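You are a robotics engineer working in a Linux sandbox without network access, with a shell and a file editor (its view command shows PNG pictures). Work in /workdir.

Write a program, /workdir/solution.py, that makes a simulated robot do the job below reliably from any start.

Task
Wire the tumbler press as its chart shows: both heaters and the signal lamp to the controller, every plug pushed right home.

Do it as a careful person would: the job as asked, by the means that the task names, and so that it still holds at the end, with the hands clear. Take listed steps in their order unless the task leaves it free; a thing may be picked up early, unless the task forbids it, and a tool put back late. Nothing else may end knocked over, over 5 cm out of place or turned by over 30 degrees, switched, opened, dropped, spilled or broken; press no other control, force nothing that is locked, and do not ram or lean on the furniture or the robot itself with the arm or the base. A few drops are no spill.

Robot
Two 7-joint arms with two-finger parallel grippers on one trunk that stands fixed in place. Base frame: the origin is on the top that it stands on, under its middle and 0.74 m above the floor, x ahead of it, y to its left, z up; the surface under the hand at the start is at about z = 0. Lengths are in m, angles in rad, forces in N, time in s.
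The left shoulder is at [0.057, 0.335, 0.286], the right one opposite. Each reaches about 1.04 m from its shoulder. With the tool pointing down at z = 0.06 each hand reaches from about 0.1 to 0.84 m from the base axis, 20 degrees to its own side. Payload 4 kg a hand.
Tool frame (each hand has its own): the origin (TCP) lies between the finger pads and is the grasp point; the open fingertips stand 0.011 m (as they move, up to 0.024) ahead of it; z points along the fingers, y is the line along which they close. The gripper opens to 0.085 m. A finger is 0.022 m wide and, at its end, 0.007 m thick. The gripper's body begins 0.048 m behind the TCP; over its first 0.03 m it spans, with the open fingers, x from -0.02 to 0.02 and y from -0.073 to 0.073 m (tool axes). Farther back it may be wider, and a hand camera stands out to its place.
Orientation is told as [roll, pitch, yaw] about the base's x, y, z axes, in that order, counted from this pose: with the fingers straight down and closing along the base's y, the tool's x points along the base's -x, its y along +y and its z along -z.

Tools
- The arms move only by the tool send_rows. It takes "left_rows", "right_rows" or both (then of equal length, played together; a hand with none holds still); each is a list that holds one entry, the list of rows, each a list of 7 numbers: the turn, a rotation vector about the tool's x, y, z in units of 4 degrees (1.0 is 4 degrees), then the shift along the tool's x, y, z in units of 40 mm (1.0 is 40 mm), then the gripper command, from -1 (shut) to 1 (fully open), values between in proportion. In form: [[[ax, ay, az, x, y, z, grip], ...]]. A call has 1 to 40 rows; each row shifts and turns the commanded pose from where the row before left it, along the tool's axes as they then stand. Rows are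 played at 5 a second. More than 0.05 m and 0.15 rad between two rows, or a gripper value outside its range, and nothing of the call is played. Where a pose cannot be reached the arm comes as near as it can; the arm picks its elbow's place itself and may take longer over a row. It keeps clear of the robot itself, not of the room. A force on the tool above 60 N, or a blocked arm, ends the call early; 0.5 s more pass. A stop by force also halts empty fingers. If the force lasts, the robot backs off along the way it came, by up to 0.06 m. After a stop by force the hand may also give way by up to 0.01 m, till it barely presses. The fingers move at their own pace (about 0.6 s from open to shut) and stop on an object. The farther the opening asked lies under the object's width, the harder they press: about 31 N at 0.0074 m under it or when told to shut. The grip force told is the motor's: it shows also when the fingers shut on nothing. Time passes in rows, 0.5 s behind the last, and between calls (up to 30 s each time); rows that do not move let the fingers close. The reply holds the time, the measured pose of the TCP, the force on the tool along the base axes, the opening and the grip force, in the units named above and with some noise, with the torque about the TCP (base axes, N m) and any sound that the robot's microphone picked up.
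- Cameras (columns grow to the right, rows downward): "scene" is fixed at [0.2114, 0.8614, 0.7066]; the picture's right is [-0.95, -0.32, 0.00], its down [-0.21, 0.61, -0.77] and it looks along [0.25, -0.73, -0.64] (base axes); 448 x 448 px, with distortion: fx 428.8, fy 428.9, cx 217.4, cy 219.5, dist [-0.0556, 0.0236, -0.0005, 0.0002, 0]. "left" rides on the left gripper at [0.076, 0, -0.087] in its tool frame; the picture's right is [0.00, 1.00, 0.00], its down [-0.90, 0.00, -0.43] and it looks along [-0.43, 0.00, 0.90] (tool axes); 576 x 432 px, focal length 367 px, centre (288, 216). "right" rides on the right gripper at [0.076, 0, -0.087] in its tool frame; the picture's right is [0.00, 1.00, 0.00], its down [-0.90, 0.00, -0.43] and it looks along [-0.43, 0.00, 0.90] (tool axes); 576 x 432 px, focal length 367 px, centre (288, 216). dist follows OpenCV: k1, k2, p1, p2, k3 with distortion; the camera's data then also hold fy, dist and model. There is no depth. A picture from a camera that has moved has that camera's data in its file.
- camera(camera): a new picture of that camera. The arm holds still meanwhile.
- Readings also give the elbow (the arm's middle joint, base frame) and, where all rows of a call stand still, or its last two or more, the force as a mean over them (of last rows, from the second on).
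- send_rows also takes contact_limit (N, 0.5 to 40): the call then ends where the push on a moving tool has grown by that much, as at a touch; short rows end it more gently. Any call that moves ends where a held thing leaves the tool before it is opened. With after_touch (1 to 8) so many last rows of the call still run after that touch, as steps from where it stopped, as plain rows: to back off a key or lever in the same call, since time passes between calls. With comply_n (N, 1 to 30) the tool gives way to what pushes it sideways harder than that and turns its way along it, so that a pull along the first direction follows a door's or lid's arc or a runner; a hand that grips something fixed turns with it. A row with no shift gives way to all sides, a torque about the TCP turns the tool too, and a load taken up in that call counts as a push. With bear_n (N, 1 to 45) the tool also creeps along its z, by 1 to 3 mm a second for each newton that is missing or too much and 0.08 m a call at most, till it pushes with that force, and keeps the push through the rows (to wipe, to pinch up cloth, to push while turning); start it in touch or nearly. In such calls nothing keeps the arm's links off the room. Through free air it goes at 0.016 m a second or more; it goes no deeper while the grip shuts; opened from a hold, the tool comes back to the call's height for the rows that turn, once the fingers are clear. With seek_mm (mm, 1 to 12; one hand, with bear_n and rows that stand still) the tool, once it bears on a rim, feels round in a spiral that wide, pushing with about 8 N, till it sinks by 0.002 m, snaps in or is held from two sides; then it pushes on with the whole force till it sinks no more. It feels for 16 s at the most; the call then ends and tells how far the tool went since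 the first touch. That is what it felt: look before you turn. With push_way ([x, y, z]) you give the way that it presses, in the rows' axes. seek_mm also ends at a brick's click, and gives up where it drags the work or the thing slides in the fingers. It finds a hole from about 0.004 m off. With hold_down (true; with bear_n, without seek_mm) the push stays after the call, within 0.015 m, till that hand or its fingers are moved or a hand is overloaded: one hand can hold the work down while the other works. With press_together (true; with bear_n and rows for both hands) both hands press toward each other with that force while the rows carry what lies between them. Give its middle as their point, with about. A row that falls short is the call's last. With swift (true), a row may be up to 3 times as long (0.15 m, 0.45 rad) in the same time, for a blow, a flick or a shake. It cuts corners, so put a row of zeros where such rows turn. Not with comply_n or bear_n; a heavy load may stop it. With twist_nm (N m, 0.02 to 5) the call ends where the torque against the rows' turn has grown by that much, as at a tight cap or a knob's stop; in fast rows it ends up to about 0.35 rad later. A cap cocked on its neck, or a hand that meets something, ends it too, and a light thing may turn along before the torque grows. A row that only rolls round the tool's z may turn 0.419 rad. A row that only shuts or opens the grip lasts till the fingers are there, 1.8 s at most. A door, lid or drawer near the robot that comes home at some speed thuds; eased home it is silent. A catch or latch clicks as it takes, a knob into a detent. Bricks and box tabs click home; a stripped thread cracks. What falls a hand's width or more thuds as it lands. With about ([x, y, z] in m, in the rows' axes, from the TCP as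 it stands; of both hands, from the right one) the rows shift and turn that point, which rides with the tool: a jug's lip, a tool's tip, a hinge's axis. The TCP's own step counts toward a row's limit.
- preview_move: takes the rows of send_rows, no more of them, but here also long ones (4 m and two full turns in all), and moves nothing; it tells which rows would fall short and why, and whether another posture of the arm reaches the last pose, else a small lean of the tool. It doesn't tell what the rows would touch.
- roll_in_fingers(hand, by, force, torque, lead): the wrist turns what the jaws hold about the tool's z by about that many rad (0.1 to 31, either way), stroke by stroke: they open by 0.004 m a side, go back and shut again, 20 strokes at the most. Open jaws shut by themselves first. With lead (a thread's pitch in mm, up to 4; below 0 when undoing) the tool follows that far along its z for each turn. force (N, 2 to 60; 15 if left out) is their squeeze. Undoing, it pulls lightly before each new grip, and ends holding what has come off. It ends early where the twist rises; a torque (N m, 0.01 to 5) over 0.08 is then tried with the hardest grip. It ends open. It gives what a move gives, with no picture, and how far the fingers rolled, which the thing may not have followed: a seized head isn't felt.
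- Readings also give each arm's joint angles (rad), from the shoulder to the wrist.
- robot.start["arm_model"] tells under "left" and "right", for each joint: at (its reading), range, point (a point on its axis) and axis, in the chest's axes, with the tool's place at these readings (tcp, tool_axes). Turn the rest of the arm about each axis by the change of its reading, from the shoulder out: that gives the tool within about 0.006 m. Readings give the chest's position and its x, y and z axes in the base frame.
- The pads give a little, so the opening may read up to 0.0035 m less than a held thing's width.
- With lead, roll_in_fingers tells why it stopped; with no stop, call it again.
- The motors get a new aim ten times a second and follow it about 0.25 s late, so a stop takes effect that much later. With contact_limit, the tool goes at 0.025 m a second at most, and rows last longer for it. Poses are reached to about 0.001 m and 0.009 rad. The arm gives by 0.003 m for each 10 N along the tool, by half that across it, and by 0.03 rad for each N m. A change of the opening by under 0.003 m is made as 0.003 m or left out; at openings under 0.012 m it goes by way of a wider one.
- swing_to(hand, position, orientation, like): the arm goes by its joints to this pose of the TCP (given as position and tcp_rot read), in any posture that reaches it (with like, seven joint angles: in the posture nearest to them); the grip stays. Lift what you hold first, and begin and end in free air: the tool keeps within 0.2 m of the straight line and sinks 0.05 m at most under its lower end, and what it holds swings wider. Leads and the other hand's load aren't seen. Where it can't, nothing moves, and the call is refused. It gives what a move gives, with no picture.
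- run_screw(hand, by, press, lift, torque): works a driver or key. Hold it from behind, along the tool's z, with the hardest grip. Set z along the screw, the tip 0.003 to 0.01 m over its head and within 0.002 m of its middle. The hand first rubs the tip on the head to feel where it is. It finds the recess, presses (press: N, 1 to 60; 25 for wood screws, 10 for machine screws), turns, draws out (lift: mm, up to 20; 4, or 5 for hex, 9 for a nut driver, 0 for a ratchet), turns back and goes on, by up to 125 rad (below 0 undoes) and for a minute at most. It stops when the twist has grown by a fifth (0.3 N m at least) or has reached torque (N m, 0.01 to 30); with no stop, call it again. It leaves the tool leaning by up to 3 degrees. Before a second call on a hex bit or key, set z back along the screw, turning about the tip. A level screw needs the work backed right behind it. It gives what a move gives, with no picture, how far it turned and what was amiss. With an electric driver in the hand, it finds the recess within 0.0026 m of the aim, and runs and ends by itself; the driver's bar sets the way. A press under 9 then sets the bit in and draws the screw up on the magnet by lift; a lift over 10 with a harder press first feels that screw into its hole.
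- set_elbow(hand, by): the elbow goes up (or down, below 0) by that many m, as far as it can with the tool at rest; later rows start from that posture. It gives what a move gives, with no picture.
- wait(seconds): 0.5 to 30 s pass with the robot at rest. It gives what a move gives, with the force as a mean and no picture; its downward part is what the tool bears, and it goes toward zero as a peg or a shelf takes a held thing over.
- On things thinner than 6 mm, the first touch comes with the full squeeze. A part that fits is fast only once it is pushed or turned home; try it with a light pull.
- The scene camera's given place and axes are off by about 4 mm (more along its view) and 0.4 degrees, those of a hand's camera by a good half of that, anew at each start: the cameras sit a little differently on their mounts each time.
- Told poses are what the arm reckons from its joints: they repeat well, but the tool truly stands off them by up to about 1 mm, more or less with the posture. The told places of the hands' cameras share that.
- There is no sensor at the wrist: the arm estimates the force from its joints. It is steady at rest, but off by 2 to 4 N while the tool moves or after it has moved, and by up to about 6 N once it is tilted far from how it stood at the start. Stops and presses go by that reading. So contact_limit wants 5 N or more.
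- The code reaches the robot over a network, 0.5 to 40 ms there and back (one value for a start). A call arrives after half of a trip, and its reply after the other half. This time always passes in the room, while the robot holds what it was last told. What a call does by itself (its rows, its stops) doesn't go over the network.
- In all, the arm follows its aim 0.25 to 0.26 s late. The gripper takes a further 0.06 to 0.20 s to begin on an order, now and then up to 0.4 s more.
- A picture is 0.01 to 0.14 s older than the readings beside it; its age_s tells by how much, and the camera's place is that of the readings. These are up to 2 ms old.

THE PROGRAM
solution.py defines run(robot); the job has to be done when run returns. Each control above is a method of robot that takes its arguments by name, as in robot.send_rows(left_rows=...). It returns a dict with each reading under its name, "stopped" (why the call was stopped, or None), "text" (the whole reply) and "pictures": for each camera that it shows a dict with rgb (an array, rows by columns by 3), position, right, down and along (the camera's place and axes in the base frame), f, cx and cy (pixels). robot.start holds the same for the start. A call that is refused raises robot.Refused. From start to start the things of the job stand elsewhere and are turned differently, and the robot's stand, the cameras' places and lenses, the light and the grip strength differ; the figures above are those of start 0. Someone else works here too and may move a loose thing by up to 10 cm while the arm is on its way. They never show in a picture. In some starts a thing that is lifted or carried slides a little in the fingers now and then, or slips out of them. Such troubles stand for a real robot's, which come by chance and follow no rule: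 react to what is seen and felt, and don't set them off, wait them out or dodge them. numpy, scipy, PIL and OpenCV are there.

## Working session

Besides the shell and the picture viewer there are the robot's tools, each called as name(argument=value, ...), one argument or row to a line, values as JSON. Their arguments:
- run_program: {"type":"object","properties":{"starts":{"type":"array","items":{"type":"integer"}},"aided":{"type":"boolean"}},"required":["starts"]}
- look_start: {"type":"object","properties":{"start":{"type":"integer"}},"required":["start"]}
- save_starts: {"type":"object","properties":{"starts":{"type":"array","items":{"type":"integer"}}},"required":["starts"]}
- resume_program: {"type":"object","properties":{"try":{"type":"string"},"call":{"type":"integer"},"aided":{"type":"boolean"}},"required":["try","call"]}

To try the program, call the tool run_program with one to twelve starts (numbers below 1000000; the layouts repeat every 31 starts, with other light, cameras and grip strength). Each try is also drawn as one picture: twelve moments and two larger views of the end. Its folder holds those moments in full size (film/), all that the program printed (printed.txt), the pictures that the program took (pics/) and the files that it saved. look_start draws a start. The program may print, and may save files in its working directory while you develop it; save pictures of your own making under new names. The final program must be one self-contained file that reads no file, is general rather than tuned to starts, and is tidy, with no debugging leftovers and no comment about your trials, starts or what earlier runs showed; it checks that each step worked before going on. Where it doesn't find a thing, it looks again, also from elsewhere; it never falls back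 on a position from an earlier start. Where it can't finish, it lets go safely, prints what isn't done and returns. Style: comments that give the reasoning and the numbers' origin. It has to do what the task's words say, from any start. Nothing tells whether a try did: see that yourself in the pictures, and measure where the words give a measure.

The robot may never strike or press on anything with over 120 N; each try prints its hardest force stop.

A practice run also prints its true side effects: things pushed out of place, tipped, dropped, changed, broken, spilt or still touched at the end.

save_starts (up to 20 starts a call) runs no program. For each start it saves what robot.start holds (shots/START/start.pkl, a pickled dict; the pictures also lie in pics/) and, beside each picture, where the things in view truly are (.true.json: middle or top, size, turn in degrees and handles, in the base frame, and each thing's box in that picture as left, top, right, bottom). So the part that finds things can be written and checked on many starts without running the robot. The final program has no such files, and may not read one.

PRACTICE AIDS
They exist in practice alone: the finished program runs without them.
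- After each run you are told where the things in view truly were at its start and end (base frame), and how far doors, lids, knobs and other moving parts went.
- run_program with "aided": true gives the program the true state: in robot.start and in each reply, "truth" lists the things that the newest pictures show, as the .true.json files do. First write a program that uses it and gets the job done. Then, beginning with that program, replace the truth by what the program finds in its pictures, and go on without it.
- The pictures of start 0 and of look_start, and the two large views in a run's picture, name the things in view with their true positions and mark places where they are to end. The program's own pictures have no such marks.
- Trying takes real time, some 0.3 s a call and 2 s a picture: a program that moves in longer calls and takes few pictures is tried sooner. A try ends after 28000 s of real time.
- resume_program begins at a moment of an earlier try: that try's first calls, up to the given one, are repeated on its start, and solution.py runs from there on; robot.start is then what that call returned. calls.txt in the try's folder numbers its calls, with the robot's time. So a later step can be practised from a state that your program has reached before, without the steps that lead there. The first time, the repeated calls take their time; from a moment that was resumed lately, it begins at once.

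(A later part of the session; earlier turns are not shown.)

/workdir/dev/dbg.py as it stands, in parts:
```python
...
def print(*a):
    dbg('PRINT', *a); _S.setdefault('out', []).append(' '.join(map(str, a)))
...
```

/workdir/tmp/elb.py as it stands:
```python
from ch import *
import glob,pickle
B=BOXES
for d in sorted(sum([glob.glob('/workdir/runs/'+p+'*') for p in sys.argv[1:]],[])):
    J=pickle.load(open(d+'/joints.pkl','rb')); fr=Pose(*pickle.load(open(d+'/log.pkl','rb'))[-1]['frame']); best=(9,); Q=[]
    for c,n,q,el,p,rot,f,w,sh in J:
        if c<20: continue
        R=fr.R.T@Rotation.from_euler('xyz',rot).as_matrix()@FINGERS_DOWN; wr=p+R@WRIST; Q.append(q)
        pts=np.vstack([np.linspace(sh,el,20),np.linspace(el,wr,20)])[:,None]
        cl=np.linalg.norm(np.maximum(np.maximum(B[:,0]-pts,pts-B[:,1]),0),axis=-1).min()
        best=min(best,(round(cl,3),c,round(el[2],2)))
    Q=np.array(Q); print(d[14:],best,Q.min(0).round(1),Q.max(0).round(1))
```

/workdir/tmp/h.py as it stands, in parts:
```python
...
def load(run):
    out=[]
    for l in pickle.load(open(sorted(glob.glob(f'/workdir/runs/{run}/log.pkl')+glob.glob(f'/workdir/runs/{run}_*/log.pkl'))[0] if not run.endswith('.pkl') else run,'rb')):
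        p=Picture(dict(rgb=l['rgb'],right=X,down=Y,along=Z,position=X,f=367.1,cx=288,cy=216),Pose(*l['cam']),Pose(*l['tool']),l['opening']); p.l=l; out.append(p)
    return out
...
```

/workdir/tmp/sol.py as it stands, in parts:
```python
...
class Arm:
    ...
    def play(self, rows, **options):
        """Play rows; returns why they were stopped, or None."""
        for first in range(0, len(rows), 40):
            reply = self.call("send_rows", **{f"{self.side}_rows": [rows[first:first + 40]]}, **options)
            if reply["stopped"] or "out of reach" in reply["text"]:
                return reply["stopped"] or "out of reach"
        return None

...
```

run_program(
  starts=[117,124,125,126,127,128,129,130],
  aided=true,
)

```text
start 117: the program ran to its end; ended at 1362 s after 722 calls; force stops 0; side effects: none; picture: runs/030_start117/film.png
truly, at the start (base frame, m): heater lead middle [0.59, -0.212, 0.004]; heater plug middle [0.71, -0.356, 0.008], turned -141.0 degrees; heater plug middle [0.474, -0.065, 0.008], turned 34.0 degrees; probe lead middle [0.581, -0.274, 0.003]; probe plug middle [0.715, -0.407, 0.006], turned -135.0 degrees; probe plug middle [0.449, -0.139, 0.006], turned 45.0 degrees; lamp lead middle [0.486, -0.048, 0.003]; lamp plug middle [0.614, -0.183, 0.006], turned -138.0 degrees; lamp plug middle [0.352, 0.079, 0.007], turned 53.0 degrees; heater lead middle [0.201, 0.115, 0.004]; heater plug middle [0.332, -0.017, 0.008], turned -135.0 degrees; heater plug middle [0.069, 0.248, 0.008], turned 45.0 degrees; probe lead middle [0.301, 0.172, 0.003]; probe plug middle [0.403, 0.016, 0.006], turned -149.0 degrees; probe plug middle [0.194, 0.326, 0.006], turned 35.0 degrees
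truly, at the end (base frame, m): heater lead middle [0.597, -0.177, 0.026]; heater plug middle [0.605, -0.31, 0.045], turned 136.0 degrees; heater plug middle [0.48, -0.185, 0.045], turned 136.0 degrees; probe lead middle [0.564, -0.141, 0.023]; probe plug middle [0.565, -0.273, 0.045], turned 136.0 degrees; probe plug middle [0.445, -0.153, 0.045], turned 136.0 degrees; lamp lead middle [0.397, 0.018, 0.023]; lamp plug middle [0.413, -0.118, 0.045], turned 135.0 degrees; lamp plug middle [0.275, 0.02, 0.045], turned 135.0 degrees; heater lead middle [0.338, 0.053, 0.027]; heater plug middle [0.378, -0.084, 0.045], turned 135.0 degrees; heater plug middle [0.194, 0.1, 0.045], turned 136.0 degrees; probe lead middle [0.302, 0.089, 0.029]; probe plug middle [0.343, -0.051, 0.045], turned 136.0 degrees; probe plug middle [0.155, 0.137, 0.045], turned 135.0 degrees
All ten plugs are home. | calls 722 t 1361.7 cpu 115

start 124: the program ran to its end; ended at 1065 s after 579 calls; force stops 0; side effects: none; picture: runs/030_start124/film.png
truly, at the start (base frame, m): heater lead middle [0.637, -0.141, 0.004]; heater plug middle [0.796, -0.239, 0.008], turned -122.0 degrees; heater plug middle [0.479, -0.042, 0.008], turned 58.0 degrees; probe lead middle [0.652, -0.025, 0.003]; probe plug middle [0.773, -0.169, 0.006], turned -140.0 degrees; probe plug middle [0.532, 0.122, 0.007], turned 40.0 degrees; lamp lead middle [0.517, 0.133, 0.003]; lamp plug middle [0.658, 0.011, 0.006], turned -128.0 degrees; lamp plug middle [0.38, 0.259, 0.006], turned 47.0 degrees; heater lead middle [0.341, 0.187, 0.005]; heater plug middle [0.424, 0.02, 0.008], turned -155.0 degrees; heater plug middle [0.258, 0.354, 0.008], turned 25.0 degrees; probe lead middle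 [0.279, 0.27, 0.004]; probe plug middle [0.335, 0.099, 0.006], turned -178.0 degrees; probe plug middle [0.18, 0.43, 0.006], turned 34.0 degrees
truly, at the end (base frame, m): heater lead middle [0.597, -0.106, 0.027]; heater plug middle [0.605, -0.239, 0.045], turned 135.0 degrees; heater plug middle [0.48, -0.115, 0.045], turned 135.0 degrees; probe lead middle [0.564, -0.07, 0.026]; probe plug middle [0.565, -0.203, 0.045], turned 134.0 degrees; probe plug middle [0.445, -0.083, 0.045], turned 135.0 degrees; lamp lead middle [0.4, 0.088, 0.023]; lamp plug middle [0.412, -0.047, 0.045], turned 135.0 degrees; lamp plug middle [0.275, 0.091, 0.045], turned 134.0 degrees; heater lead middle [0.339, 0.122, 0.027]; heater plug middle [0.378, -0.013, 0.045], turned 135.0 degrees; heater plug middle [0.195, 0.17, 0.045], turned 134.0 degrees; probe lead middle [0.302, 0.158, 0.027]; probe plug middle [0.343, 0.019, 0.045], turned 135.0 degrees; probe plug middle [0.155, 0.207, 0.045], turned 135.0 degrees
All ten plugs are home. | calls 579 t 1065.3 cpu 74

start 125: the program ran to its end; ended at 1146 s after 619 calls; force stops 0; side effects: none; picture: runs/030_start125/film.png
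truly, at the start (base frame, m): heater lead middle [0.553, -0.184, 0.004]; heater plug middle [0.675, -0.325, 0.008], turned -147.0 degrees; heater plug middle [0.401, -0.085, 0.008], turned 67.0 degrees; probe lead middle [0.605, -0.12, 0.003]; probe plug middle [0.727, -0.264, 0.006], turned -140.0 degrees; probe plug middle [0.484, 0.025, 0.007], turned 40.0 degrees; lamp lead middle [0.445, 0.059, 0.003]; lamp plug middle [0.585, -0.061, 0.008], turned -127.0 degrees; lamp plug middle [0.321, 0.199, 0.006], turned 35.0 degrees; heater lead middle [0.313, 0.059, 0.004]; heater plug middle [0.445, -0.072, 0.008], turned -135.0 degrees; heater plug middle [0.18, 0.191, 0.008], turned 45.0 degrees; probe lead middle [0.236, 0.075, 0.003]; probe plug middle [0.376, -0.051, 0.007], turned -132.0 degrees; probe plug middle [0.095, 0.202, 0.007], turned 48.0 degrees
truly, at the end (base frame, m): heater lead middle [0.598, -0.177, 0.026]; heater plug middle [0.605, -0.31, 0.045], turned 135.0 degrees; heater plug middle [0.48, -0.186, 0.045], turned 135.0 degrees; probe lead middle [0.558, -0.14, 0.025]; probe plug middle [0.565, -0.274, 0.045], turned 134.0 degrees; probe plug middle [0.445, -0.153, 0.045], turned 135.0 degrees; lamp lead middle [0.398, 0.019, 0.025]; lamp plug middle [0.413, -0.118, 0.045], turned 135.0 degrees; lamp plug middle [0.275, 0.02, 0.045], turned 135.0 degrees; heater lead middle [0.341, 0.054, 0.029]; heater plug middle [0.379, -0.084, 0.045], turned 135.0 degrees; heater plug middle [0.195, 0.1, 0.045], turned 134.0 degrees; probe lead middle [0.304, 0.088, 0.032]; probe plug middle [0.343, -0.052, 0.045], turned 135.0 degrees; probe plug middle [0.155, 0.136, 0.045], turned 134.0 degrees
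All ten plugs are home. | calls 619 t 1145.8 cpu 86

start 126: the program ran to its end; ended at 954 s after 549 calls; force stops 0; side effects: none; picture: runs/030_start126/film.png
truly, at the start (base frame, m): heater lead middle [0.65, -0.193, 0.006]; heater plug middle [0.779, -0.33, 0.008], turned -141.0 degrees; heater plug middle [0.507, -0.072, 0.008], turned 50.0 degrees; probe lead middle [0.642, -0.189, 0.004]; probe plug middle [0.741, -0.353, 0.006], turned 34.0 degrees; probe plug middle [0.53, -0.034, 0.006], turned -135.0 degrees; lamp lead middle [0.51, 0.116, 0.003]; lamp plug middle [0.651, -0.006, 0.006], turned -131.0 degrees; lamp plug middle [0.369, 0.238, 0.006], turned 49.0 degrees; heater lead middle [0.275, 0.146, 0.004]; heater plug middle [0.422, 0.03, 0.008], turned -128.0 degrees; heater plug middle [0.129, 0.261, 0.008], turned 52.0 degrees; probe lead middle [0.349, 0.185, 0.003]; probe plug middle [0.473, 0.042, 0.007], turned -139.0 degrees; probe plug middle [0.225, 0.328, 0.007], turned 41.0 degrees
truly, at the end (base frame, m): heater lead middle [0.668, -0.177, 0.027]; heater plug middle [0.676, -0.31, 0.045], turned 134.0 degrees; heater plug middle [0.551, -0.185, 0.045], turned 136.0 degrees; probe lead middle [0.65, -0.159, 0.025]; probe plug middle [0.636, -0.274, 0.045], turned -46.0 degrees; probe plug middle [0.516, -0.154, 0.045], turned -46.0 degrees; lamp lead middle [0.469, 0.019, 0.026]; lamp plug middle [0.484, -0.118, 0.045], turned 134.0 degrees; lamp plug middle [0.345, 0.02, 0.045], turned 135.0 degrees; heater lead middle [0.411, 0.055, 0.032]; heater plug middle [0.449, -0.084, 0.045], turned 136.0 degrees; heater plug middle [0.265, 0.1, 0.045], turned 135.0 degrees; probe lead middle [0.374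, 0.087, 0.03]; probe plug middle [0.414, -0.052, 0.045], turned 135.0 degrees; probe plug middle [0.226, 0.136, 0.045], turned 134.0 degrees
All ten plugs are home. | calls 549 t 954.3 cpu 65

start 127: the program ran to its end; ended at 1055 s after 573 calls; force stops 0; side effects: none; picture: runs/030_start127/film.png
truly, at the start (base frame, m): heater lead middle [0.583, -0.174, 0.004]; heater plug middle [0.695, -0.324, 0.008], turned -144.0 degrees; heater plug middle [0.472, -0.024, 0.008], turned 36.0 degrees; probe lead middle [0.625, -0.284, 0.003]; probe plug middle [0.756, -0.42, 0.006], turned -136.0 degrees; probe plug middle [0.495, -0.147, 0.006], turned 44.0 degrees; lamp lead middle [0.554, -0.035, 0.003]; lamp plug middle [0.677, -0.175, 0.006], turned -139.0 degrees; lamp plug middle [0.432, 0.106, 0.006], turned 41.0 degrees; heater lead middle [0.234, 0.106, 0.004]; heater plug middle [0.369, -0.023, 0.008], turned -133.0 degrees; heater plug middle [0.098, 0.234, 0.008], turned 47.0 degrees; probe lead middle [0.292, 0.207, 0.003]; probe plug middle [0.418, 0.066, 0.007], turned -138.0 degrees; probe plug middle [0.166, 0.348, 0.007], turned 42.0 degrees
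truly, at the end (base frame, m): heater lead middle [0.597, -0.177, 0.026]; heater plug middle [0.605, -0.31, 0.045], turned 136.0 degrees; heater plug middle [0.48, -0.186, 0.045], turned 135.0 degrees; probe lead middle [0.567, -0.144, 0.023]; probe plug middle [0.565, -0.274, 0.045], turned 134.0 degrees; probe plug middle [0.445, -0.154, 0.045], turned 134.0 degrees; lamp lead middle [0.398, 0.019, 0.026]; lamp plug middle [0.413, -0.118, 0.045], turned 135.0 degrees; lamp plug middle [0.275, 0.02, 0.045], turned 135.0 degrees; heater lead middle [0.34, 0.054, 0.031]; heater plug middle [0.378, -0.084, 0.045], turned 135.0 degrees; heater plug middle [0.195, 0.1, 0.046], turned 135.0 degrees; probe lead middle [0.303, 0.089, 0.032]; probe plug middle [0.343, -0.052, 0.045], turned 135.0 degrees; probe plug middle [0.155, 0.137, 0.045], turned 136.0 degrees
All ten plugs are home. | calls 573 t 1054.7 cpu 76

start 128: the program ran to its end; ended at 1089 s after 598 calls; force stops 0; side effects: none; picture: runs/030_start128/film.png
truly, at the start (base frame, m): heater lead middle [0.604, -0.185, 0.004]; heater plug middle [0.747, -0.305, 0.008], turned -130.0 degrees; heater plug middle [0.462, -0.064, 0.008], turned 50.0 degrees; probe lead middle [0.627, -0.084, 0.003]; probe plug middle [0.766, -0.212, 0.006], turned -133.0 degrees; probe plug middle [0.489, 0.045, 0.006], turned 47.0 degrees; lamp lead middle [0.485, 0.141, 0.003]; lamp plug middle [0.603, -0.003, 0.006], turned -141.0 degrees; lamp plug middle [0.367, 0.286, 0.006], turned 39.0 degrees; heater lead middle [0.289, 0.132, 0.004]; heater plug middle [0.418, -0.002, 0.008], turned -136.0 degrees; heater plug middle [0.159, 0.266, 0.008], turned 44.0 degrees; probe lead middle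 [0.313, 0.246, 0.003]; probe plug middle [0.416, 0.088, 0.007], turned -147.0 degrees; probe plug middle [0.21, 0.405, 0.007], turned 33.0 degrees
truly, at the end (base frame, m): heater lead middle [0.598, -0.106, 0.026]; heater plug middle [0.605, -0.239, 0.045], turned 135.0 degrees; heater plug middle [0.481, -0.115, 0.045], turned 134.0 degrees; probe lead middle [0.564, -0.071, 0.024]; probe plug middle [0.565, -0.203, 0.045], turned 134.0 degrees; probe plug middle [0.445, -0.083, 0.045], turned 135.0 degrees; lamp lead middle [0.399, 0.089, 0.026]; lamp plug middle [0.413, -0.047, 0.045], turned 135.0 degrees; lamp plug middle [0.275, 0.091, 0.045], turned 135.0 degrees; heater lead middle [0.341, 0.125, 0.032]; heater plug middle [0.378, -0.013, 0.045], turned 135.0 degrees; heater plug middle [0.195, 0.171, 0.045], turned 134.0 degrees; probe lead middle [0.302, 0.158, 0.028]; probe plug middle [0.343, 0.019, 0.045], turned 135.0 degrees; probe plug middle [0.155, 0.207, 0.045], turned 135.0 degrees
All ten plugs are home. | calls 598 t 1089.4 cpu 83

start 129: the program ran to its end; ended at 984 s after 539 calls; force stops 0; side effects: none; picture: runs/030_start129/film.png
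truly, at the start (base frame, m): heater lead middle [0.592, -0.26, 0.004]; heater plug middle [0.696, -0.415, 0.008], turned -146.0 degrees; heater plug middle [0.488, -0.105, 0.008], turned 34.0 degrees; probe lead middle [0.63, -0.161, 0.003]; probe plug middle [0.77, -0.288, 0.006], turned -133.0 degrees; probe plug middle [0.491, -0.032, 0.006], turned 47.0 degrees; lamp lead middle [0.471, 0.106, 0.003]; lamp plug middle [0.602, -0.026, 0.006], turned -135.0 degrees; lamp plug middle [0.34, 0.239, 0.006], turned 45.0 degrees; heater lead middle [0.274, 0.04, 0.004]; heater plug middle [0.411, -0.088, 0.008], turned -134.0 degrees; heater plug middle [0.13, 0.161, 0.008], turned 53.0 degrees; probe lead middle [0.234, 0.118, 0.003]; probe plug middle [0.324, -0.015, 0.006], turned -175.0 degrees; probe plug middle [0.099, 0.232, 0.006], turned 40.0 degrees
truly, at the end (base frame, m): heater lead middle [0.598, -0.177, 0.027]; heater plug middle [0.605, -0.31, 0.045], turned 134.0 degrees; heater plug middle [0.48, -0.186, 0.045], turned 135.0 degrees; probe lead middle [0.563, -0.141, 0.024]; probe plug middle [0.565, -0.274, 0.045], turned 136.0 degrees; probe plug middle [0.445, -0.153, 0.045], turned 136.0 degrees; lamp lead middle [0.398, 0.018, 0.024]; lamp plug middle [0.413, -0.118, 0.045], turned 135.0 degrees; lamp plug middle [0.275, 0.02, 0.045], turned 134.0 degrees; heater lead middle [0.34, 0.053, 0.029]; heater plug middle [0.378, -0.084, 0.045], turned 135.0 degrees; heater plug middle [0.195, 0.1, 0.045], turned 134.0 degrees; probe lead middle [0.302, 0.09, 0.031]; probe plug middle [0.343, -0.051, 0.045], turned 136.0 degrees; probe plug middle [0.155, 0.137, 0.045], turned 136.0 degrees
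All ten plugs are home. | calls 539 t 983.6 cpu 69

start 130: the program ran to its end; ended at 1319 s after 702 calls; force stops 0; side effects: none; picture: runs/030_start130/film.png
truly, at the start (base frame, m): heater lead middle [0.621, -0.225, 0.004]; heater plug middle [0.788, -0.31, 0.008], turned -119.0 degrees; heater plug middle [0.449, -0.153, 0.008], turned 70.0 degrees; probe lead middle [0.505, -0.184, 0.003]; probe plug middle [0.638, -0.318, 0.006], turned -136.0 degrees; probe plug middle [0.373, -0.048, 0.006], turned 45.0 degrees; lamp lead middle [0.443, -0.002, 0.004]; lamp plug middle [0.579, -0.13, 0.006], turned -133.0 degrees; lamp plug middle [0.31, 0.13, 0.008], turned 44.0 degrees; heater lead middle [0.28, 0.174, 0.005]; heater plug middle [0.374, 0.013, 0.008], turned -150.0 degrees; heater plug middle [0.181, 0.332, 0.008], turned 31.0 degrees; probe lead middle [0.273, 0.126, 0.003]; probe plug middle [0.437, 0.035, 0.006], turned -126.0 degrees; probe plug middle [0.108, 0.215, 0.006], turned 61.0 degrees
truly, at the end (base frame, m): heater lead middle [0.6, -0.177, 0.029]; heater plug middle [0.605, -0.31, 0.045], turned 135.0 degrees; heater plug middle [0.481, -0.186, 0.045], turned 133.0 degrees; probe lead middle [0.544, -0.141, 0.024]; probe plug middle [0.565, -0.274, 0.045], turned 135.0 degrees; probe plug middle [0.445, -0.153, 0.045], turned 136.0 degrees; lamp lead middle [0.399, -0.025, 0.021]; lamp plug middle [0.413, -0.118, 0.045], turned 135.0 degrees; lamp plug middle [0.275, 0.02, 0.045], turned 135.0 degrees; heater lead middle [0.335, 0.052, 0.021]; heater plug middle [0.379, -0.084, 0.045], turned 135.0 degrees; heater plug middle [0.195, 0.1, 0.045], turned 134.0 degrees; probe lead middle [0.302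, 0.088, 0.026]; probe plug middle [0.343, -0.052, 0.045], turned 135.0 degrees; probe plug middle [0.155, 0.136, 0.045], turned 134.0 degrees
All ten plugs are home. | calls 702 t 1318.5 cpu 99
```

```bash
cd /workdir; sed -n '165,226p' runs/029_start117/calls.txt | tr '\n' ';' | sed 's/send_rows/r/g; s/camera/CAM/g'; echo; cd tmp && python3 elb.py 026 027 030; cd ..; dev/s 030 900
```

```text
165 365.8 s CAM;166 368.7 s r;167 368.7 s CAM;168 371.6 s r;169 371.6 s CAM;170 376.1 s r;171 379.6 s r;172 379.6 s CAM;173 380.6 s r;174 382.5 s r;175 383.8 s r;176 387.4 s r;177 388.4 s r;178 389.7 s r;179 390.7 s r;180 391.8 s r;181 393.7 s r;182 409.6 s r;183 410.6 s r;184 412.3 s r;185 412.3 s CAM;186 415.2 s r;187 415.2 s CAM;188 418.3 s r;189 418.3 s CAM;190 421.4 s r;191 421.4 s CAM;192 425.8 s r;193 430.6 s r;194 430.6 s CAM;195 431.9 s r;196 432.8 s r;197 433.7 s r;198 434.6 s r;199 436.1 s r;200 437.4 s r;201 441.1 s r;202 442.5 s r;203 443.9 s r;204 445.8 s r;205 461.1 s r;206 462.0 s r;207 463.7 s r;208 463.7 s CAM;209 466.6 s r;210 466.6 s CAM;211 469.6 s r;212 469.7 s CAM;213 472.9 s r;214 472.9 s CAM;215 475.9 s r;216 476.0 s CAM;217 481.2 s r;218 481.3 s CAM;219 485.0 s r;220 485.1 s CAM;221 487.8 s r;222 487.8 s CAM;223 490.5 s r;224 491.9 s r;225 505.9 s r;226 506.8 s r;
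026_start31 (np.float64(0.084), 253, np.float64(0.42)) [-0.   0.3 -0.2  0.6 -0.9  0.8 -2.2] [1.7 1.2 0.9 1.8 0.4 1.3 2.1]
026_start32 (np.float64(0.094), 430, np.float64(0.43)) [-0.4  0.2 -0.6  0.8 -0.7  0.6 -2.1] [1.8 1.2 0.6 1.9 0.7 1.5 2.2]
026_start33 (np.float64(0.093), 370, np.float64(0.42)) [-0.1  0.3 -0.4  0.5 -0.7  0.7 -1.7] [1.6 1.2 0.6 1.8 0.5 1.5 1.9]
026_start34 (np.float64(0.105), 159, np.float64(0.49)) [-0.4  0.2 -0.7  0.9 -0.9  0.6 -1.8] [2.  1.2 0.9 1.9 0.7 1.5 2.1]
026_start35 (np.float64(0.092), 321, np.float64(0.43)) [-0.1  0.3 -0.4  0.6 -1.   0.7 -2. ] [1.9 1.2 0.9 1.7 0.5 1.4 1.9]
026_start36 (np.float64(0.073), 334, np.float64(0.44)) [-0.2  0.2 -0.4  0.8 -1.   0.6 -1.7] [2.1 1.2 1.2 1.9 0.6 1.6 2.4]
026_start37 (np.float64(0.078), 363, np.float64(0.43)) [-0.5  0.2 -1.   0.6 -0.8  0.6 -1.8] [2.1 1.3 1.  1.9 1.4 1.4 2.2]
026_start38 (np.float64(0.077), 348, np.float64(0.42)) [ 0.1  0.3 -0.   0.5 -0.8  0.7 -1.8] [1.8 1.3 0.7 1.7 0.1 1.4 2.2]
026_start52 (np.float64(0.079), 220, np.float64(0.41)) [-0.1  0.3 -0.3  0.5 -0.9  0.7 -1.7] [1.8 1.3 0.8 1.8 0.4 1.5 2.3]
026_start53 (np.float64(0.083), 317, np.float64(0.47)) [-0.5  0.2 -1.1  1.  -0.5  0.6 -2.7] [1.5 1.2 0.3 1.9 1.  1.3 1.3]
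026_start55 (np.float64(0.086), 184, np.float64(0.47)) [-0.4  0.2 -0.8  0.9 -1.1  0.6 -2.1] [1.9 1.2 1.  1.9 0.8 1.5 2.3]
026_start56 (np.float64(0.105), 237, np.float64(0.48)) [-0.5  0.2 -0.9  0.9 -0.5  0.6 -2.1] [1.7 1.1 0.4 1.9 1.  1.5 2.4]
027_start39 (np.float64(0.081), 315, np.float64(0.42)) [ 0.   0.3 -0.1  0.5 -0.9  0.8 -1.8] [1.9 1.3 0.9 1.8 0.2 1.6 2.5]
027_start40 (np.float64(0.099), 342, np.float64(0.45)) [-0.7  0.2 -1.2  0.6 -0.6  0.6 -2. ] [1.5 1.2 0.6 1.9 1.2 1.6 1.8]
027_start41 (np.float64(0.07), 525, np.float64(0.43)) [-0.   0.2 -0.4  0.7 -1.3  0.6 -1.2] [2.2 1.2 1.3 1.9 0.5 1.4 2.5]
027_start42 (np.float64(0.073), 34, np.float64(0.45)) [-0.6  0.2 -1.3  1.1 -1.1  0.6 -2. ] [2.2 1.3 1.2 1.9 1.2 1.6 1.8]
027_start43 (np.float64(0.053), 366, np.float64(0.42)) [-0.5  0.2 -1.2  0.9 -0.3  0.7 -2.1] [1.4 1.3 0.1 1.9 1.1 1.5 1.5]
027_start44 (np.float64(0.073), 407, np.float64(0.45)) [-0.5  0.2 -1.   0.9 -0.9  0.4 -1.8] [1.8 1.2 0.8 1.9 1.1 1.6 2.5]
027_start45 (np.float64(0.088), 538, np.float64(0.42)) [-0.4  0.3 -1.   0.7 -0.8  0.7 -2. ] [1.7 1.2 0.6 1.7 1.  1.7 1.9]
027_start46 (np.float64(0.066), 658, np.float64(0.41)) [-0.4  0.2 -0.6  0.6 -1.1  0.7 -1.2] [2.2 1.3 1.2 1.9 0.6 1.6 2.5]
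027_start48 (np.float64(0.06), 554, np.float64(0.39)) [-0.2  0.3 -0.7  0.5 -1.1  0.8 -1.9] [1.9 1.3 1.  1.8 0.8 1.5 2. ]
027_start49 (np.float64(0.095), 287, np.float64(0.43)) [-0.5  0.2 -1.   0.7 -0.4  0.6 -2.2] [1.5 1.2 0.5 1.9 1.1 1.6 2. ]
030_start117 (np.float64(0.089), 511, np.float64(0.43)) [-0.4  0.2 -0.7  0.6 -1.   0.6 -1.7] [2.1 1.2 1.1 1.9 0.7 1.6 1.9]
030_start124 (np.float64(0.083), 228, np.float64(0.44)) [-0.   0.3 -0.3  0.6 -0.8  0.7 -2.2] [1.8 1.2 0.8 1.8 0.4 1.4 2.2]
030_start125 (np.float64(0.108), 324, np.float64(0.47)) [-0.2  0.2 -0.4  0.9 -0.9  0.5 -1.5] [2.1 1.1 1.1 1.9 0.4 1.5 2. ]
030_start126 (np.float64(0.092), 386, np.float64(0.42)) [-0.1  0.3 -0.4  0.6 -0.6  0.7 -1.7] [1.6 1.3 0.5 1.8 0.5 1.5 1.9]
030_start127 (np.float64(0.106), 154, np.float64(0.49)) [-0.4  0.2 -0.7  0.9 -0.9  0.6 -1.8] [2.  1.2 0.9 1.9 0.7 1.5 2.2]
030_start128 (np.float64(0.094), 287, np.float64(0.43)) [-0.1  0.3 -0.6  0.6 -0.8  0.7 -1.9] [1.8 1.2 0.9 1.7 0.6 1.4 1.9]
030_start129 (np.float64(0.078), 374, np.float64(0.44)) [-0.2  0.2 -0.4  0.8 -1.   0.7 -1.7] [2.1 1.2 1.  1.9 0.6 1.6 2.3]
030_start130 (np.float64(0.075), 537, np.float64(0.43)) [-0.5  0.2 -0.9  0.6 -0.4  0.6 -2.5] [1.5 1.2 0.4 1.9 0.9 1.4 2.2]
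030_start117 calls 722 t 1362 
    27:hA+tips3.0 47:pA+E5.0 67:hB-E5.0 88:pB-S1.0 120:hB-S1.0 153:pA+tips3.0 
    ?175 MISSING ['controller LAMP']
    ?179 MISSING ['controller LAMP']
    ?189 MISSING ['controller LAMP']
    189:lp+tips4.0 
    ?209 MISSING ['controller LAMP']
    ?213 MISSING ['controller LAMP']
    ?223 MISSING ['controller LAMP']
    223:hA+S1.0 256:hB+S1.0 289:pA+tips5.5 311:pB+S 341:lp-cable5.4 363:lp-S 393:lp+S 427:pA+S 462:pA-E5.0 
    !470 heater A PROBE: the fingers closed to 35.3 mm
    482:hA-cable5.5 
    !488 heater A HEAT: a finger has come down on something
    500:hA-E6.0 
    ?509 >> set_elbow ['right hand out of reach, approached as far as the arm can: row 1']
    522:pA-S 558:hA-S 589:hA-rear0 602:pA-rear0 616:hA+rear0 630:pA+rear0 642:lp-rear0 653:hB-rear0 664:pB-rear0 675:lp+rear0 687:hB+rear0 699:pB+rear0 
    !722 All ten plugs are home.
030_start124 calls 579 t 1065 
    27:hB-S1.0 56:hA+S 93:pB-S1.0 126:pA+cable7.2 151:lp+S 180:lp-cable4.8 204:pA+E5.0 
    !211 controller PROBE A: the fingers closed to 0.0 mm
    223:lp-E6.0 243:pA+S 283:lp-S1.0 317:hA-S 
    ?320 >> set_elbow ['right hand out of reach, approached as far as the arm can: row 1']
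    351:pA-S 384:pB+S1.0 414:hB+S 443:hA-rear0 458:pA-rear0 470:hA+rear0 483:pA+rear0 494:lp-rear0 506:hB-rear0 517:pB-rear0 529:lp+rear0 541:hB+rear0 553:pB+rear0 
    !579 All ten plugs are home.
030_start125 calls 619 t 1146 
    27:hA+cable4.9 49:hA+S 82:pB-E5.0 
    ?89 >> send_rows ['stopped in row 1 (right hand): the held thing left the tool; the commanded pose is now the measured one']
    !89 controller PROBE B: carrying ended early: stopped in row 1 (right hand): the held thing left the tool; the commanded pose is now the measured one
    102:pB-cable6.3 127:hB-S1.0 159:pA+S1.0 194:lp-cable4.7 216:lp-S 251:pA-S 288:hB+S1.0 318:hA-S 348:pB-E7.5 372:pB-S 402:lp+S 435:pB+S 467:hA-rear0 482:pA-rear0 495:hA+rear0 509:pA+rear0 520:lp-rear0 532:hB-rear0 543:pB-rear0 554:lp+rear0 565:hB+rear0 576:pB+rear0 597:lp-rear0 
    !619 All ten plugs are home.
030_start126 calls 549 t 954 
    27:hA+S 60:pA+S1.0 96:pB-S 126:lp-S 161:hB-S 195:lp+S1.0 228:hA-S1.0 264:hB+tips3.0 287:hB+S 320:pB+S 357:pA-E5.0 
    ?367 >> send_rows ['stopped in row 1 (right hand): the held thing left the tool; the commanded pose is now the measured one']
    !367 heater A PROBE: carrying ended early: stopped in row 1 (right hand): the held thing left the tool; the commanded pose is now the measured one
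    380:pA-S1.0 
    ?383 >> set_elbow ['right hand out of reach, approached as far as the arm can: row 1']
    412:hA-rear0 425:pA-rear0 438:hA+rear0 453:pA+rear0 464:lp-rear0 476:hB-rear0 488:pB-rear0 501:lp+rear0 512:hB+rear0 526:pB+rear0 
    !549 All ten plugs are home.
030_start127 calls 573 t 1055 
    27:hA+cable4.6 49:hB-S1.7 79:hB+S 114:pB-S 148:lp+S 179:lp-S1.0 213:pA+E5.0 234:hA+S 267:pA+cable4.8 289:pB+S 322:pA+cable7.2 344:pA+S 374:pA-S 404:hA-S 440:hA-rear0 453:pA-rear0 465:hA+rear0 476:pA+rear0 487:lp-rear0 499:hB-rear0 513:pB-rear0 528:lp+rear0 540:hB+rear0 551:pB+rear0 
    !573 All ten plugs are home.
030_start128 calls 598 t 1089 
    27:pB-S 58:hB-cable5.4 80:pA+cable4.5 102:hA+E5.0 122:hA+S 151:lp-S 184:pA+S1.0 221:hA-S 250:lp+S 281:pA-S 316:hB-cable7.6 338:hB-S 372:hB+tips3.0 394:hB+S 428:pB+S 463:hA-rear0 475:pA-rear0 487:hA+rear0 499:pA+rear0 510:lp-rear0 522:hB-rear0 534:pB-rear0 549:lp+rear0 564:hB+rear0 576:pB+rear0 
    !598 All ten plugs are home.
030_start129 calls 539 t 984 
    27:hA+S 60:pA+S1.0 93:hB-E6.0 115:hB-S1.0 148:lp-S 178:pB-S1.0 
    !187 controller PROBE B: the plug sits badly in the fingers
    202:pB-S2.5 241:hB+S1.0 270:lp+S1.0 304:pB+S 335:hA-S 369:pA-S 403:hA-rear0 416:pA-rear0 428:hA+rear0 442:pA+rear0 453:lp-rear0 464:hB-rear0 476:pB-rear0 488:lp+rear0 500:hB+rear0 516:pB+rear0 
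    !539 All ten plugs are home.
030_start130 calls 702 t 1318 
    27:pA+E6.0 47:pB-tips4.0 67:hA+cable5.2 92:lp-tips3.0 113:pA+S 158:hB-tips4.0 179:hB-S 211:pB-S1.0 245:lp-cable4.4 267:lp-E5.0 287:lp-S1.0 322:hA+tips3.0 343:hA+S 377:lp+tips4.0 397:lp+S1.0 428:pA-S1.1 461:hB+S1.0 495:pB+S 528:hA-S 
    ?531 >> set_elbow ['right hand out of reach, approached as far as the arm can: row 1']
    561:hA-rear0 573:pA-rear0 587:hA+rear0 601:pA+rear0 614:lp-rear0 626:hB-rear0 639:pB-rear0 653:lp+rear0 668:hB+rear0 680:pB+rear0 
    !702 All ten plugs are home.
```

```bash
cd /workdir && cat > solution.py <<'E'
def run(robot):
    s = robot.start
    for k in ("time", "right_position", "right_tcp_rot", "right_force", "right_joint angles", "right_elbow", "stopped"):
        print(k, s.get(k))
    print([l for l in s.get("text", "").split("\n") if not l.startswith(("left_", "right_", "time", "chest"))])
E
```

```text
(no output)
```

resume_program(
  try="029_start117",
  call=223,
)

```text
start 117: the program ran to its end; ended at 490 s after 0 calls; force stops 0; side effects: none; picture: runs/031_start117/film.png
truly, at the start (base frame, m): heater lead middle [0.59, -0.212, 0.004]; heater plug middle [0.71, -0.356, 0.008], turned -141.0 degrees; heater plug middle [0.474, -0.065, 0.008], turned 34.0 degrees; probe lead middle [0.581, -0.274, 0.003]; probe plug middle [0.715, -0.407, 0.006], turned -135.0 degrees; probe plug middle [0.449, -0.139, 0.006], turned 45.0 degrees; lamp lead middle [0.486, -0.048, 0.003]; lamp plug middle [0.614, -0.183, 0.006], turned -138.0 degrees; lamp plug middle [0.352, 0.079, 0.007], turned 53.0 degrees; heater lead middle [0.201, 0.115, 0.004]; heater plug middle [0.332, -0.017, 0.008], turned -135.0 degrees; heater plug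 middle [0.069, 0.248, 0.008], turned 45.0 degrees; probe lead middle [0.301, 0.172, 0.003]; probe plug middle [0.403, 0.016, 0.006], turned -149.0 degrees; probe plug middle [0.194, 0.326, 0.006], turned 35.0 degrees
truly, at the end (base frame, m): heater lead middle [0.605, -0.222, 0.004]; heater plug middle [0.718, -0.369, 0.008], turned -141.0 degrees; heater plug middle [0.473, -0.099, 0.008], turned 59.0 degrees; probe lead middle [0.621, -0.221, 0.008]; probe plug middle [0.698, -0.393, 0.007], turned -152.0 degrees; probe plug middle [0.549, -0.048, 0.006], turned 26.0 degrees; lamp lead middle [0.526, -0.03, 0.004]; lamp plug middle [0.617, -0.184, 0.006], turned -138.0 degrees; lamp plug middle [0.421, 0.106, 0.008], turned 60.0 degrees; heater lead middle [0.347, 0.05, 0.013]; heater plug middle [0.379, -0.084, 0.046], turned 135.0 degrees; heater plug middle [0.2, 0.154, 0.008], turned 68.0 degrees; probe lead middle [0.402, 0.093, 0.014]; probe plug middle [0.343, -0.052, 0.045], turned 135.0 degrees; probe plug middle [0.309, 0.227, 0.007], turned 66.0 degrees
time 490.5
right_position [0.5058, -0.0305, 0.209]
right_tcp_rot [0.0, 0.054, -2.358]
right_force [-0.7, 0.2, 0.3]
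right_joint angles [3.06, -1.033, 1.644, 1.412, 1.058, 1.543, -0.532]
right_elbow [0.4181, -0.347, 0.5071]
stopped None
['right hand out of reach, approached as far as the arm can: row 5 (row 5: joint 1 at its end (1 is at the shoulder); short by 0.035 m and 0.0 rad)', "right joints allow a turn about the tool's z of: [2.443, -3.665]"]
```

resume_program(
  try="029_start117",
  call=232,
)

```text
start 117: the program ran to its end; ended at 515 s after 0 calls; force stops 0; side effects: none; picture: runs/032_start117/film.png
truly, at the start (base frame, m): heater lead middle [0.59, -0.212, 0.004]; heater plug middle [0.71, -0.356, 0.008], turned -141.0 degrees; heater plug middle [0.474, -0.065, 0.008], turned 34.0 degrees; probe lead middle [0.581, -0.274, 0.003]; probe plug middle [0.715, -0.407, 0.006], turned -135.0 degrees; probe plug middle [0.449, -0.139, 0.006], turned 45.0 degrees; lamp lead middle [0.486, -0.048, 0.003]; lamp plug middle [0.614, -0.183, 0.006], turned -138.0 degrees; lamp plug middle [0.352, 0.079, 0.007], turned 53.0 degrees; heater lead middle [0.201, 0.115, 0.004]; heater plug middle [0.332, -0.017, 0.008], turned -135.0 degrees; heater plug middle [0.069, 0.248, 0.008], turned 45.0 degrees; probe lead middle [0.301, 0.172, 0.003]; probe plug middle [0.403, 0.016, 0.006], turned -149.0 degrees; probe plug middle [0.194, 0.326, 0.006], turned 35.0 degrees
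truly, at the end (base frame, m): heater lead middle [0.605, -0.222, 0.004]; heater plug middle [0.718, -0.369, 0.008], turned -141.0 degrees; heater plug middle [0.473, -0.099, 0.008], turned 59.0 degrees; probe lead middle [0.621, -0.221, 0.008]; probe plug middle [0.698, -0.393, 0.007], turned -152.0 degrees; probe plug middle [0.549, -0.048, 0.006], turned 26.0 degrees; lamp lead middle [0.526, -0.03, 0.004]; lamp plug middle [0.617, -0.184, 0.006], turned -138.0 degrees; lamp plug middle [0.421, 0.106, 0.008], turned 60.0 degrees; heater lead middle [0.347, 0.05, 0.013]; heater plug middle [0.379, -0.084, 0.046], turned 135.0 degrees; heater plug middle [0.2, 0.154, 0.008], turned 68.0 degrees; probe lead middle [0.402, 0.093, 0.014]; probe plug middle [0.343, -0.052, 0.045], turned 135.0 degrees; probe plug middle [0.309, 0.227, 0.007], turned 66.0 degrees
time 514.8
right_position [0.3416, 0.0285, 0.2465]
right_tcp_rot [-0.003, 0.297, -2.358]
right_force [-1.1, -0.4, -0.7]
right_joint angles [3.063, -0.618, 1.646, 1.89, 0.897, 1.079, -0.934]
right_elbow [0.2991, -0.337, 0.6321]
stopped None
['right hand out of reach, approached as far as the arm can: row 1 (row 1: joint 1 at its end (1 is at the shoulder); short by 0.037 m and 0.0 rad)', "right joints allow a turn about the tool's z of: [2.094, -4.014]"]
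```

resume_program(
  try="029_start117",
  call=234,
)

```text
start 117: the program ran to its end; ended at 518 s after 0 calls; force stops 0; side effects: none; picture: runs/033_start117/film.png
truly, at the start (base frame, m): heater lead middle [0.59, -0.212, 0.004]; heater plug middle [0.71, -0.356, 0.008], turned -141.0 degrees; heater plug middle [0.474, -0.065, 0.008], turned 34.0 degrees; probe lead middle [0.581, -0.274, 0.003]; probe plug middle [0.715, -0.407, 0.006], turned -135.0 degrees; probe plug middle [0.449, -0.139, 0.006], turned 45.0 degrees; lamp lead middle [0.486, -0.048, 0.003]; lamp plug middle [0.614, -0.183, 0.006], turned -138.0 degrees; lamp plug middle [0.352, 0.079, 0.007], turned 53.0 degrees; heater lead middle [0.201, 0.115, 0.004]; heater plug middle [0.332, -0.017, 0.008], turned -135.0 degrees; heater plug middle [0.069, 0.248, 0.008], turned 45.0 degrees; probe lead middle [0.301, 0.172, 0.003]; probe plug middle [0.403, 0.016, 0.006], turned -149.0 degrees; probe plug middle [0.194, 0.326, 0.006], turned 35.0 degrees
truly, at the end (base frame, m): heater lead middle [0.605, -0.222, 0.004]; heater plug middle [0.718, -0.369, 0.008], turned -141.0 degrees; heater plug middle [0.473, -0.099, 0.008], turned 59.0 degrees; probe lead middle [0.621, -0.221, 0.008]; probe plug middle [0.698, -0.393, 0.007], turned -152.0 degrees; probe plug middle [0.549, -0.048, 0.006], turned 26.0 degrees; lamp lead middle [0.526, -0.03, 0.004]; lamp plug middle [0.617, -0.184, 0.006], turned -138.0 degrees; lamp plug middle [0.421, 0.106, 0.008], turned 60.0 degrees; heater lead middle [0.347, 0.05, 0.013]; heater plug middle [0.379, -0.084, 0.046], turned 135.0 degrees; heater plug middle [0.2, 0.154, 0.008], turned 68.0 degrees; probe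 lead middle [0.402, 0.093, 0.014]; probe plug middle [0.343, -0.052, 0.045], turned 135.0 degrees; probe plug middle [0.309, 0.227, 0.007], turned 66.0 degrees
time 517.8
right_position [0.328, 0.0366, 0.2799]
right_tcp_rot [-0.003, 0.304, -2.36]
right_force [-0.7, -1.3, -0.4]
right_joint angles [3.061, -0.569, 1.593, 1.829, 0.831, 1.141, -0.913]
right_elbow [0.2821, -0.336, 0.6441]
stopped None
['right hand out of reach, approached as far as the arm can: row 1 (row 1: joint 1 at its end (1 is at the shoulder); short by 0.007 m and 0.0 rad)', "right joints allow a turn about the tool's z of: [2.269, -4.014]"]
```

```bash
cd /workdir && cp tmp/final_v2.py solution.py && cd tmp && cat > q2.py <<'E'
from ch import *
import glob,pickle,json,re
np.set_printoptions(precision=2,suppress=True,linewidth=200)
for d in sorted(sum([glob.glob('/workdir/runs/'+p+'*') for p in sys.argv[1:]],[])):
    J=[j for j in pickle.load(open(d+'/joints.pkl','rb')) if j[0]>20]
    a=min(J,key=lambda j:j[2][1]); b=max(J,key=lambda j:j[2][2])
    print(d[14:],'sh',a[8][:2],'| minq2',a[0],np.array(a[2])[:4],a[4],'| maxq3',b[0],np.array(b[2])[:4],b[4])
E
python3 q2.py 030 027_start4[1-6]; python3 - <<'E'
import glob,json,re,pickle,numpy as np
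np.set_printoptions(precision=2,suppress=True,linewidth=200)
p,R=pickle.load(open('/workdir/runs/030_start117/log.pkl','rb'))[-1]['frame']
fs=sorted(glob.glob('/workdir/runs/029_start117/pics/*_right.json'))
cams=[l.split() for l in open('/workdir/runs/029_start117/calls.txt') if 'camera' in l]
out=[]
for f,c in zip(fs[1:],cams[1:]):
    if int(c[0])>235: break
    j=json.load(open(f)); out.append(f"{c[0]}:{(np.array(j['position'])-p)@R}")
print(' '.join(out))
E
```

```text
027_start41 sh [-0.39  0.1 ] | minq2 111 [1.12 0.21 0.25 1.89] [0.06 0.15 0.24] | maxq3 485 [1.85 0.39 1.26 1.92] [0.06 0.15 0.24]
027_start42 sh [-0.39  0.05] | minq2 353 [1.06 0.23 0.03 1.87] [ 0.06 -0.04  0.24] | maxq3 531 [1.92 0.38 1.19 1.9 ] [ 0.06 -0.04  0.24]
027_start43 sh [-0.39 -0.05] | minq2 577 [ 0.85  0.21 -0.04  1.87] [ 0.07 -0.09  0.25] | maxq3 552 [1.31 0.9  0.1  1.31] [ 0.12 -0.34  0.05]
027_start44 sh [-0.39  0.1 ] | minq2 22 [0.94 0.21 0.01 1.88] [0.06 0.15 0.25] | maxq3 151 [0.91 0.85 0.79 1.67] [ 0.08 -0.04  0.06]
027_start45 sh [-0.44  0.  ] | minq2 367 [0.97 0.33 0.02 1.72] [ 0.07 -0.07  0.25] | maxq3 533 [1.42 1.2  0.62 0.69] [ 0.19 -0.36  0.06]
027_start46 sh [-0.39  0.1 ] | minq2 391 [1.17 0.2  0.3  1.89] [0.06 0.15 0.25] | maxq3 239 [1.82 0.34 1.18 1.9 ] [0.06 0.15 0.25]
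030_start117 sh [-0.39  0.1 ] | minq2 284 [0.95 0.21 0.03 1.87] [0.06 0.15 0.25] | maxq3 204 [1.78 0.33 1.12 1.9 ] [0.06 0.15 0.25]
030_start124 sh [-0.44  0.05] | minq2 314 [1.02 0.33 0.06 1.71] [0.07 0.13 0.25] | maxq3 58 [0.98 0.88 0.75 1.58] [ 0.06 -0.05  0.06]
030_start125 sh [-0.39  0.1 ] | minq2 154 [1.15 0.2  0.27 1.89] [0.06 0.15 0.25] | maxq3 616 [1.76 0.3  1.07 1.9 ] [0.06 0.15 0.25]
030_start126 sh [-0.44  0.15] | minq2 57 [0.89 0.31 0.14 1.75] [0.06 0.15 0.24] | maxq3 29 [0.77 0.83 0.53 1.54] [0.06 0.01 0.06]
030_start127 sh [-0.39  0.1 ] | minq2 22 [0.94 0.21 0.02 1.89] [0.06 0.15 0.24] | maxq3 210 [1.65 0.28 0.92 1.9 ] [0.06 0.15 0.24]
030_start128 sh [-0.44  0.05] | minq2 181 [1.07 0.33 0.14 1.73] [0.06 0.13 0.24] | maxq3 82 [1.07 1.02 0.89 1.36] [ 0.13 -0.04  0.06]
030_start129 sh [-0.39  0.1 ] | minq2 175 [0.95 0.2  0.04 1.9 ] [0.06 0.15 0.24] | maxq3 366 [1.73 0.29 1.03 1.92] [0.06 0.15 0.24]
030_start130 sh [-0.39  0.1 ] | minq2 558 [ 0.89  0.21 -0.05  1.88] [0.06 0.15 0.24] | maxq3 82 [0.44 0.92 0.4  1.26] [ 0.12 -0.21  0.07]
4:[-0.12  0.02  0.52] 8:[0.19 0.02 0.25] 10:[ 0.18 -0.09  0.2 ] 12:[ 0.16 -0.18  0.2 ] 14:[0.19 0.01 0.2 ] 16:[0.19 0.16 0.2 ] 18:[0.17 0.27 0.2 ] 21:[0.11 0.39 0.35] 23:[0.11 0.15 0.35] 25:[ 0.11 -0.09  0.35] 27:[ 0.11 -0.33  0.35] 30:[ 0.07 -0.09  0.14] 42:[ 0.11 -0.33  0.35] 44:[ 0.11 -0.09  0.35] 46:[0.11 0.15 0.35] 48:[0.11 0.39 0.35] 51:[ 0.11 -0.04  0.14] 65:[ 0.11 -0.33  0.35] 67:[ 0.11 -0.09  0.35] 69:[0.11 0.15 0.35] 71:[0.11 0.39 0.35] 74:[0.11 0.13 0.15] 85:[0.11 0.39 0.35] 87:[0.11 0.15 0.35] 89:[ 0.11 -0.09  0.35] 91:[ 0.11 -0.33  0.35] 94:[0.12 0.19 0.14] 99:[0.18 0.09 0.16] 115:[0.11 0.39 0.35] 117:[0.11 0.15 0.35] 119:[ 0.11 -0.09  0.35] 121:[ 0.11 -0.33  0.35] 124:[0.07 0.14 0.14] 129:[0.18 0.05 0.15] 144:[0.11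 0.39 0.35] 146:[0.11 0.15 0.35] 148:[ 0.11 -0.09  0.35] 150:[ 0.11 -0.33  0.35] 153:[0.16 0.08 0.14] 163:[0.11 0.39 0.35] 165:[0.11 0.15 0.35] 167:[ 0.11 -0.09  0.35] 169:[ 0.11 -0.33  0.35] 172:[0.18 0.05 0.14] 185:[0.11 0.39 0.35] 187:[0.11 0.15 0.35] 189:[ 0.11 -0.09  0.35] 191:[ 0.11 -0.33  0.35] 194:[ 0.12 -0.13  0.14] 208:[ 0.11 -0.33  0.35] 210:[ 0.11 -0.09  0.35] 212:[0.11 0.15 0.35] 214:[0.11 0.39 0.35] 216:[0.05 0.39 0.39] 218:[ 0.05 -0.33  0.39] 220:[ 0.21 -0.33  0.3 ] 222:[ 0.21 -0.15  0.3 ] 227:[ 0.11 -0.33  0.35] 229:[ 0.11 -0.09  0.35] 231:[0.11 0.15 0.35]
```

```bash
cd /workdir && cat > solution.py <<'E'
def run(robot):
    s = robot.start
    for k in ("time", "right_position", "right_tcp_rot", "right_force", "right_joint angles", "right_elbow", "stopped"):
        print(k, s.get(k))
    print([l for l in s.get("text", "").split("\n") if not l.startswith(("left_", "right_", "time", "chest"))])
E
python3 - <<'E'
import pickle,numpy as np
np.set_printoptions(precision=4,suppress=True)
s=pickle.load(open('/workdir/shots/24/start.pkl','rb'))
for side in ('left','right'):
    m=s['arm_model'][side]; P=np.array(m['point'])
    print(side,m['at'],m['axis'][0],m['axis'][2]); print(np.linalg.norm(P[3]-P[1]),np.linalg.norm(P[5]-P[3]),np.linalg.norm(P[5]-m['tcp']),P[1])
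E
```

```text
left [0.34697, 0.19373, -0.39043, 1.44321, 0.0733, 1.51948, 2.40716] [0.0, 0.0, -1.0] [0.181, -0.0655, 0.9813]
0.42081119281692114 0.3144227886143115 0.30950008077543373 [0.0618 0.3351 0.    ]
right [-0.20926, 0.23754, -0.72274, 1.56853, 0.15952, 1.39417, 2.61433] [0.0, 0.0, 1.0] [-0.2302, 0.0489, -0.9719]
0.42083926860501025 0.31440699737760286 0.3095003231016084 [ 0.0589 -0.3353  0.    ]
```

resume_program(
  try="029_start117",
  call=215,
)

```text
start 117: the program ran to its end; ended at 476 s after 0 calls; force stops 0; side effects: none; picture: runs/034_start117/film.png
truly, at the start (base frame, m): heater lead middle [0.59, -0.212, 0.004]; heater plug middle [0.71, -0.356, 0.008], turned -141.0 degrees; heater plug middle [0.474, -0.065, 0.008], turned 34.0 degrees; probe lead middle [0.581, -0.274, 0.003]; probe plug middle [0.715, -0.407, 0.006], turned -135.0 degrees; probe plug middle [0.449, -0.139, 0.006], turned 45.0 degrees; lamp lead middle [0.486, -0.048, 0.003]; lamp plug middle [0.614, -0.183, 0.006], turned -138.0 degrees; lamp plug middle [0.352, 0.079, 0.007], turned 53.0 degrees; heater lead middle [0.201, 0.115, 0.004]; heater plug middle [0.332, -0.017, 0.008], turned -135.0 degrees; heater plug middle [0.069, 0.248, 0.008], turned 45.0 degrees; probe lead middle [0.301, 0.172, 0.003]; probe plug middle [0.403, 0.016, 0.006], turned -149.0 degrees; probe plug middle [0.194, 0.326, 0.006], turned 35.0 degrees
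truly, at the end (base frame, m): heater lead middle [0.605, -0.222, 0.004]; heater plug middle [0.718, -0.369, 0.008], turned -141.0 degrees; heater plug middle [0.473, -0.099, 0.008], turned 59.0 degrees; probe lead middle [0.621, -0.221, 0.008]; probe plug middle [0.698, -0.393, 0.007], turned -152.0 degrees; probe plug middle [0.549, -0.048, 0.006], turned 26.0 degrees; lamp lead middle [0.526, -0.03, 0.004]; lamp plug middle [0.617, -0.184, 0.006], turned -138.0 degrees; lamp plug middle [0.421, 0.106, 0.008], turned 60.0 degrees; heater lead middle [0.347, 0.05, 0.013]; heater plug middle [0.379, -0.084, 0.046], turned 135.0 degrees; heater plug middle [0.2, 0.154, 0.008], turned 68.0 degrees; probe lead middle [0.402, 0.093, 0.014]; probe plug middle [0.343, -0.052, 0.045], turned 135.0 degrees; probe plug middle [0.309, 0.227, 0.007], turned 66.0 degrees
time 475.9
right_position [0.1353, 0.1564, 0.2821]
right_tcp_rot [0.0, 0.351, -2.356]
right_force [1.4, 0.5, 0.9]
right_joint angles [2.339, 0.426, 1.11, 1.691, -0.25, 0.949, -0.426]
right_elbow [-0.058, -0.195, 0.667]
stopped None
["right joints allow a turn about the tool's z of: [1.745, -4.014]"]
```

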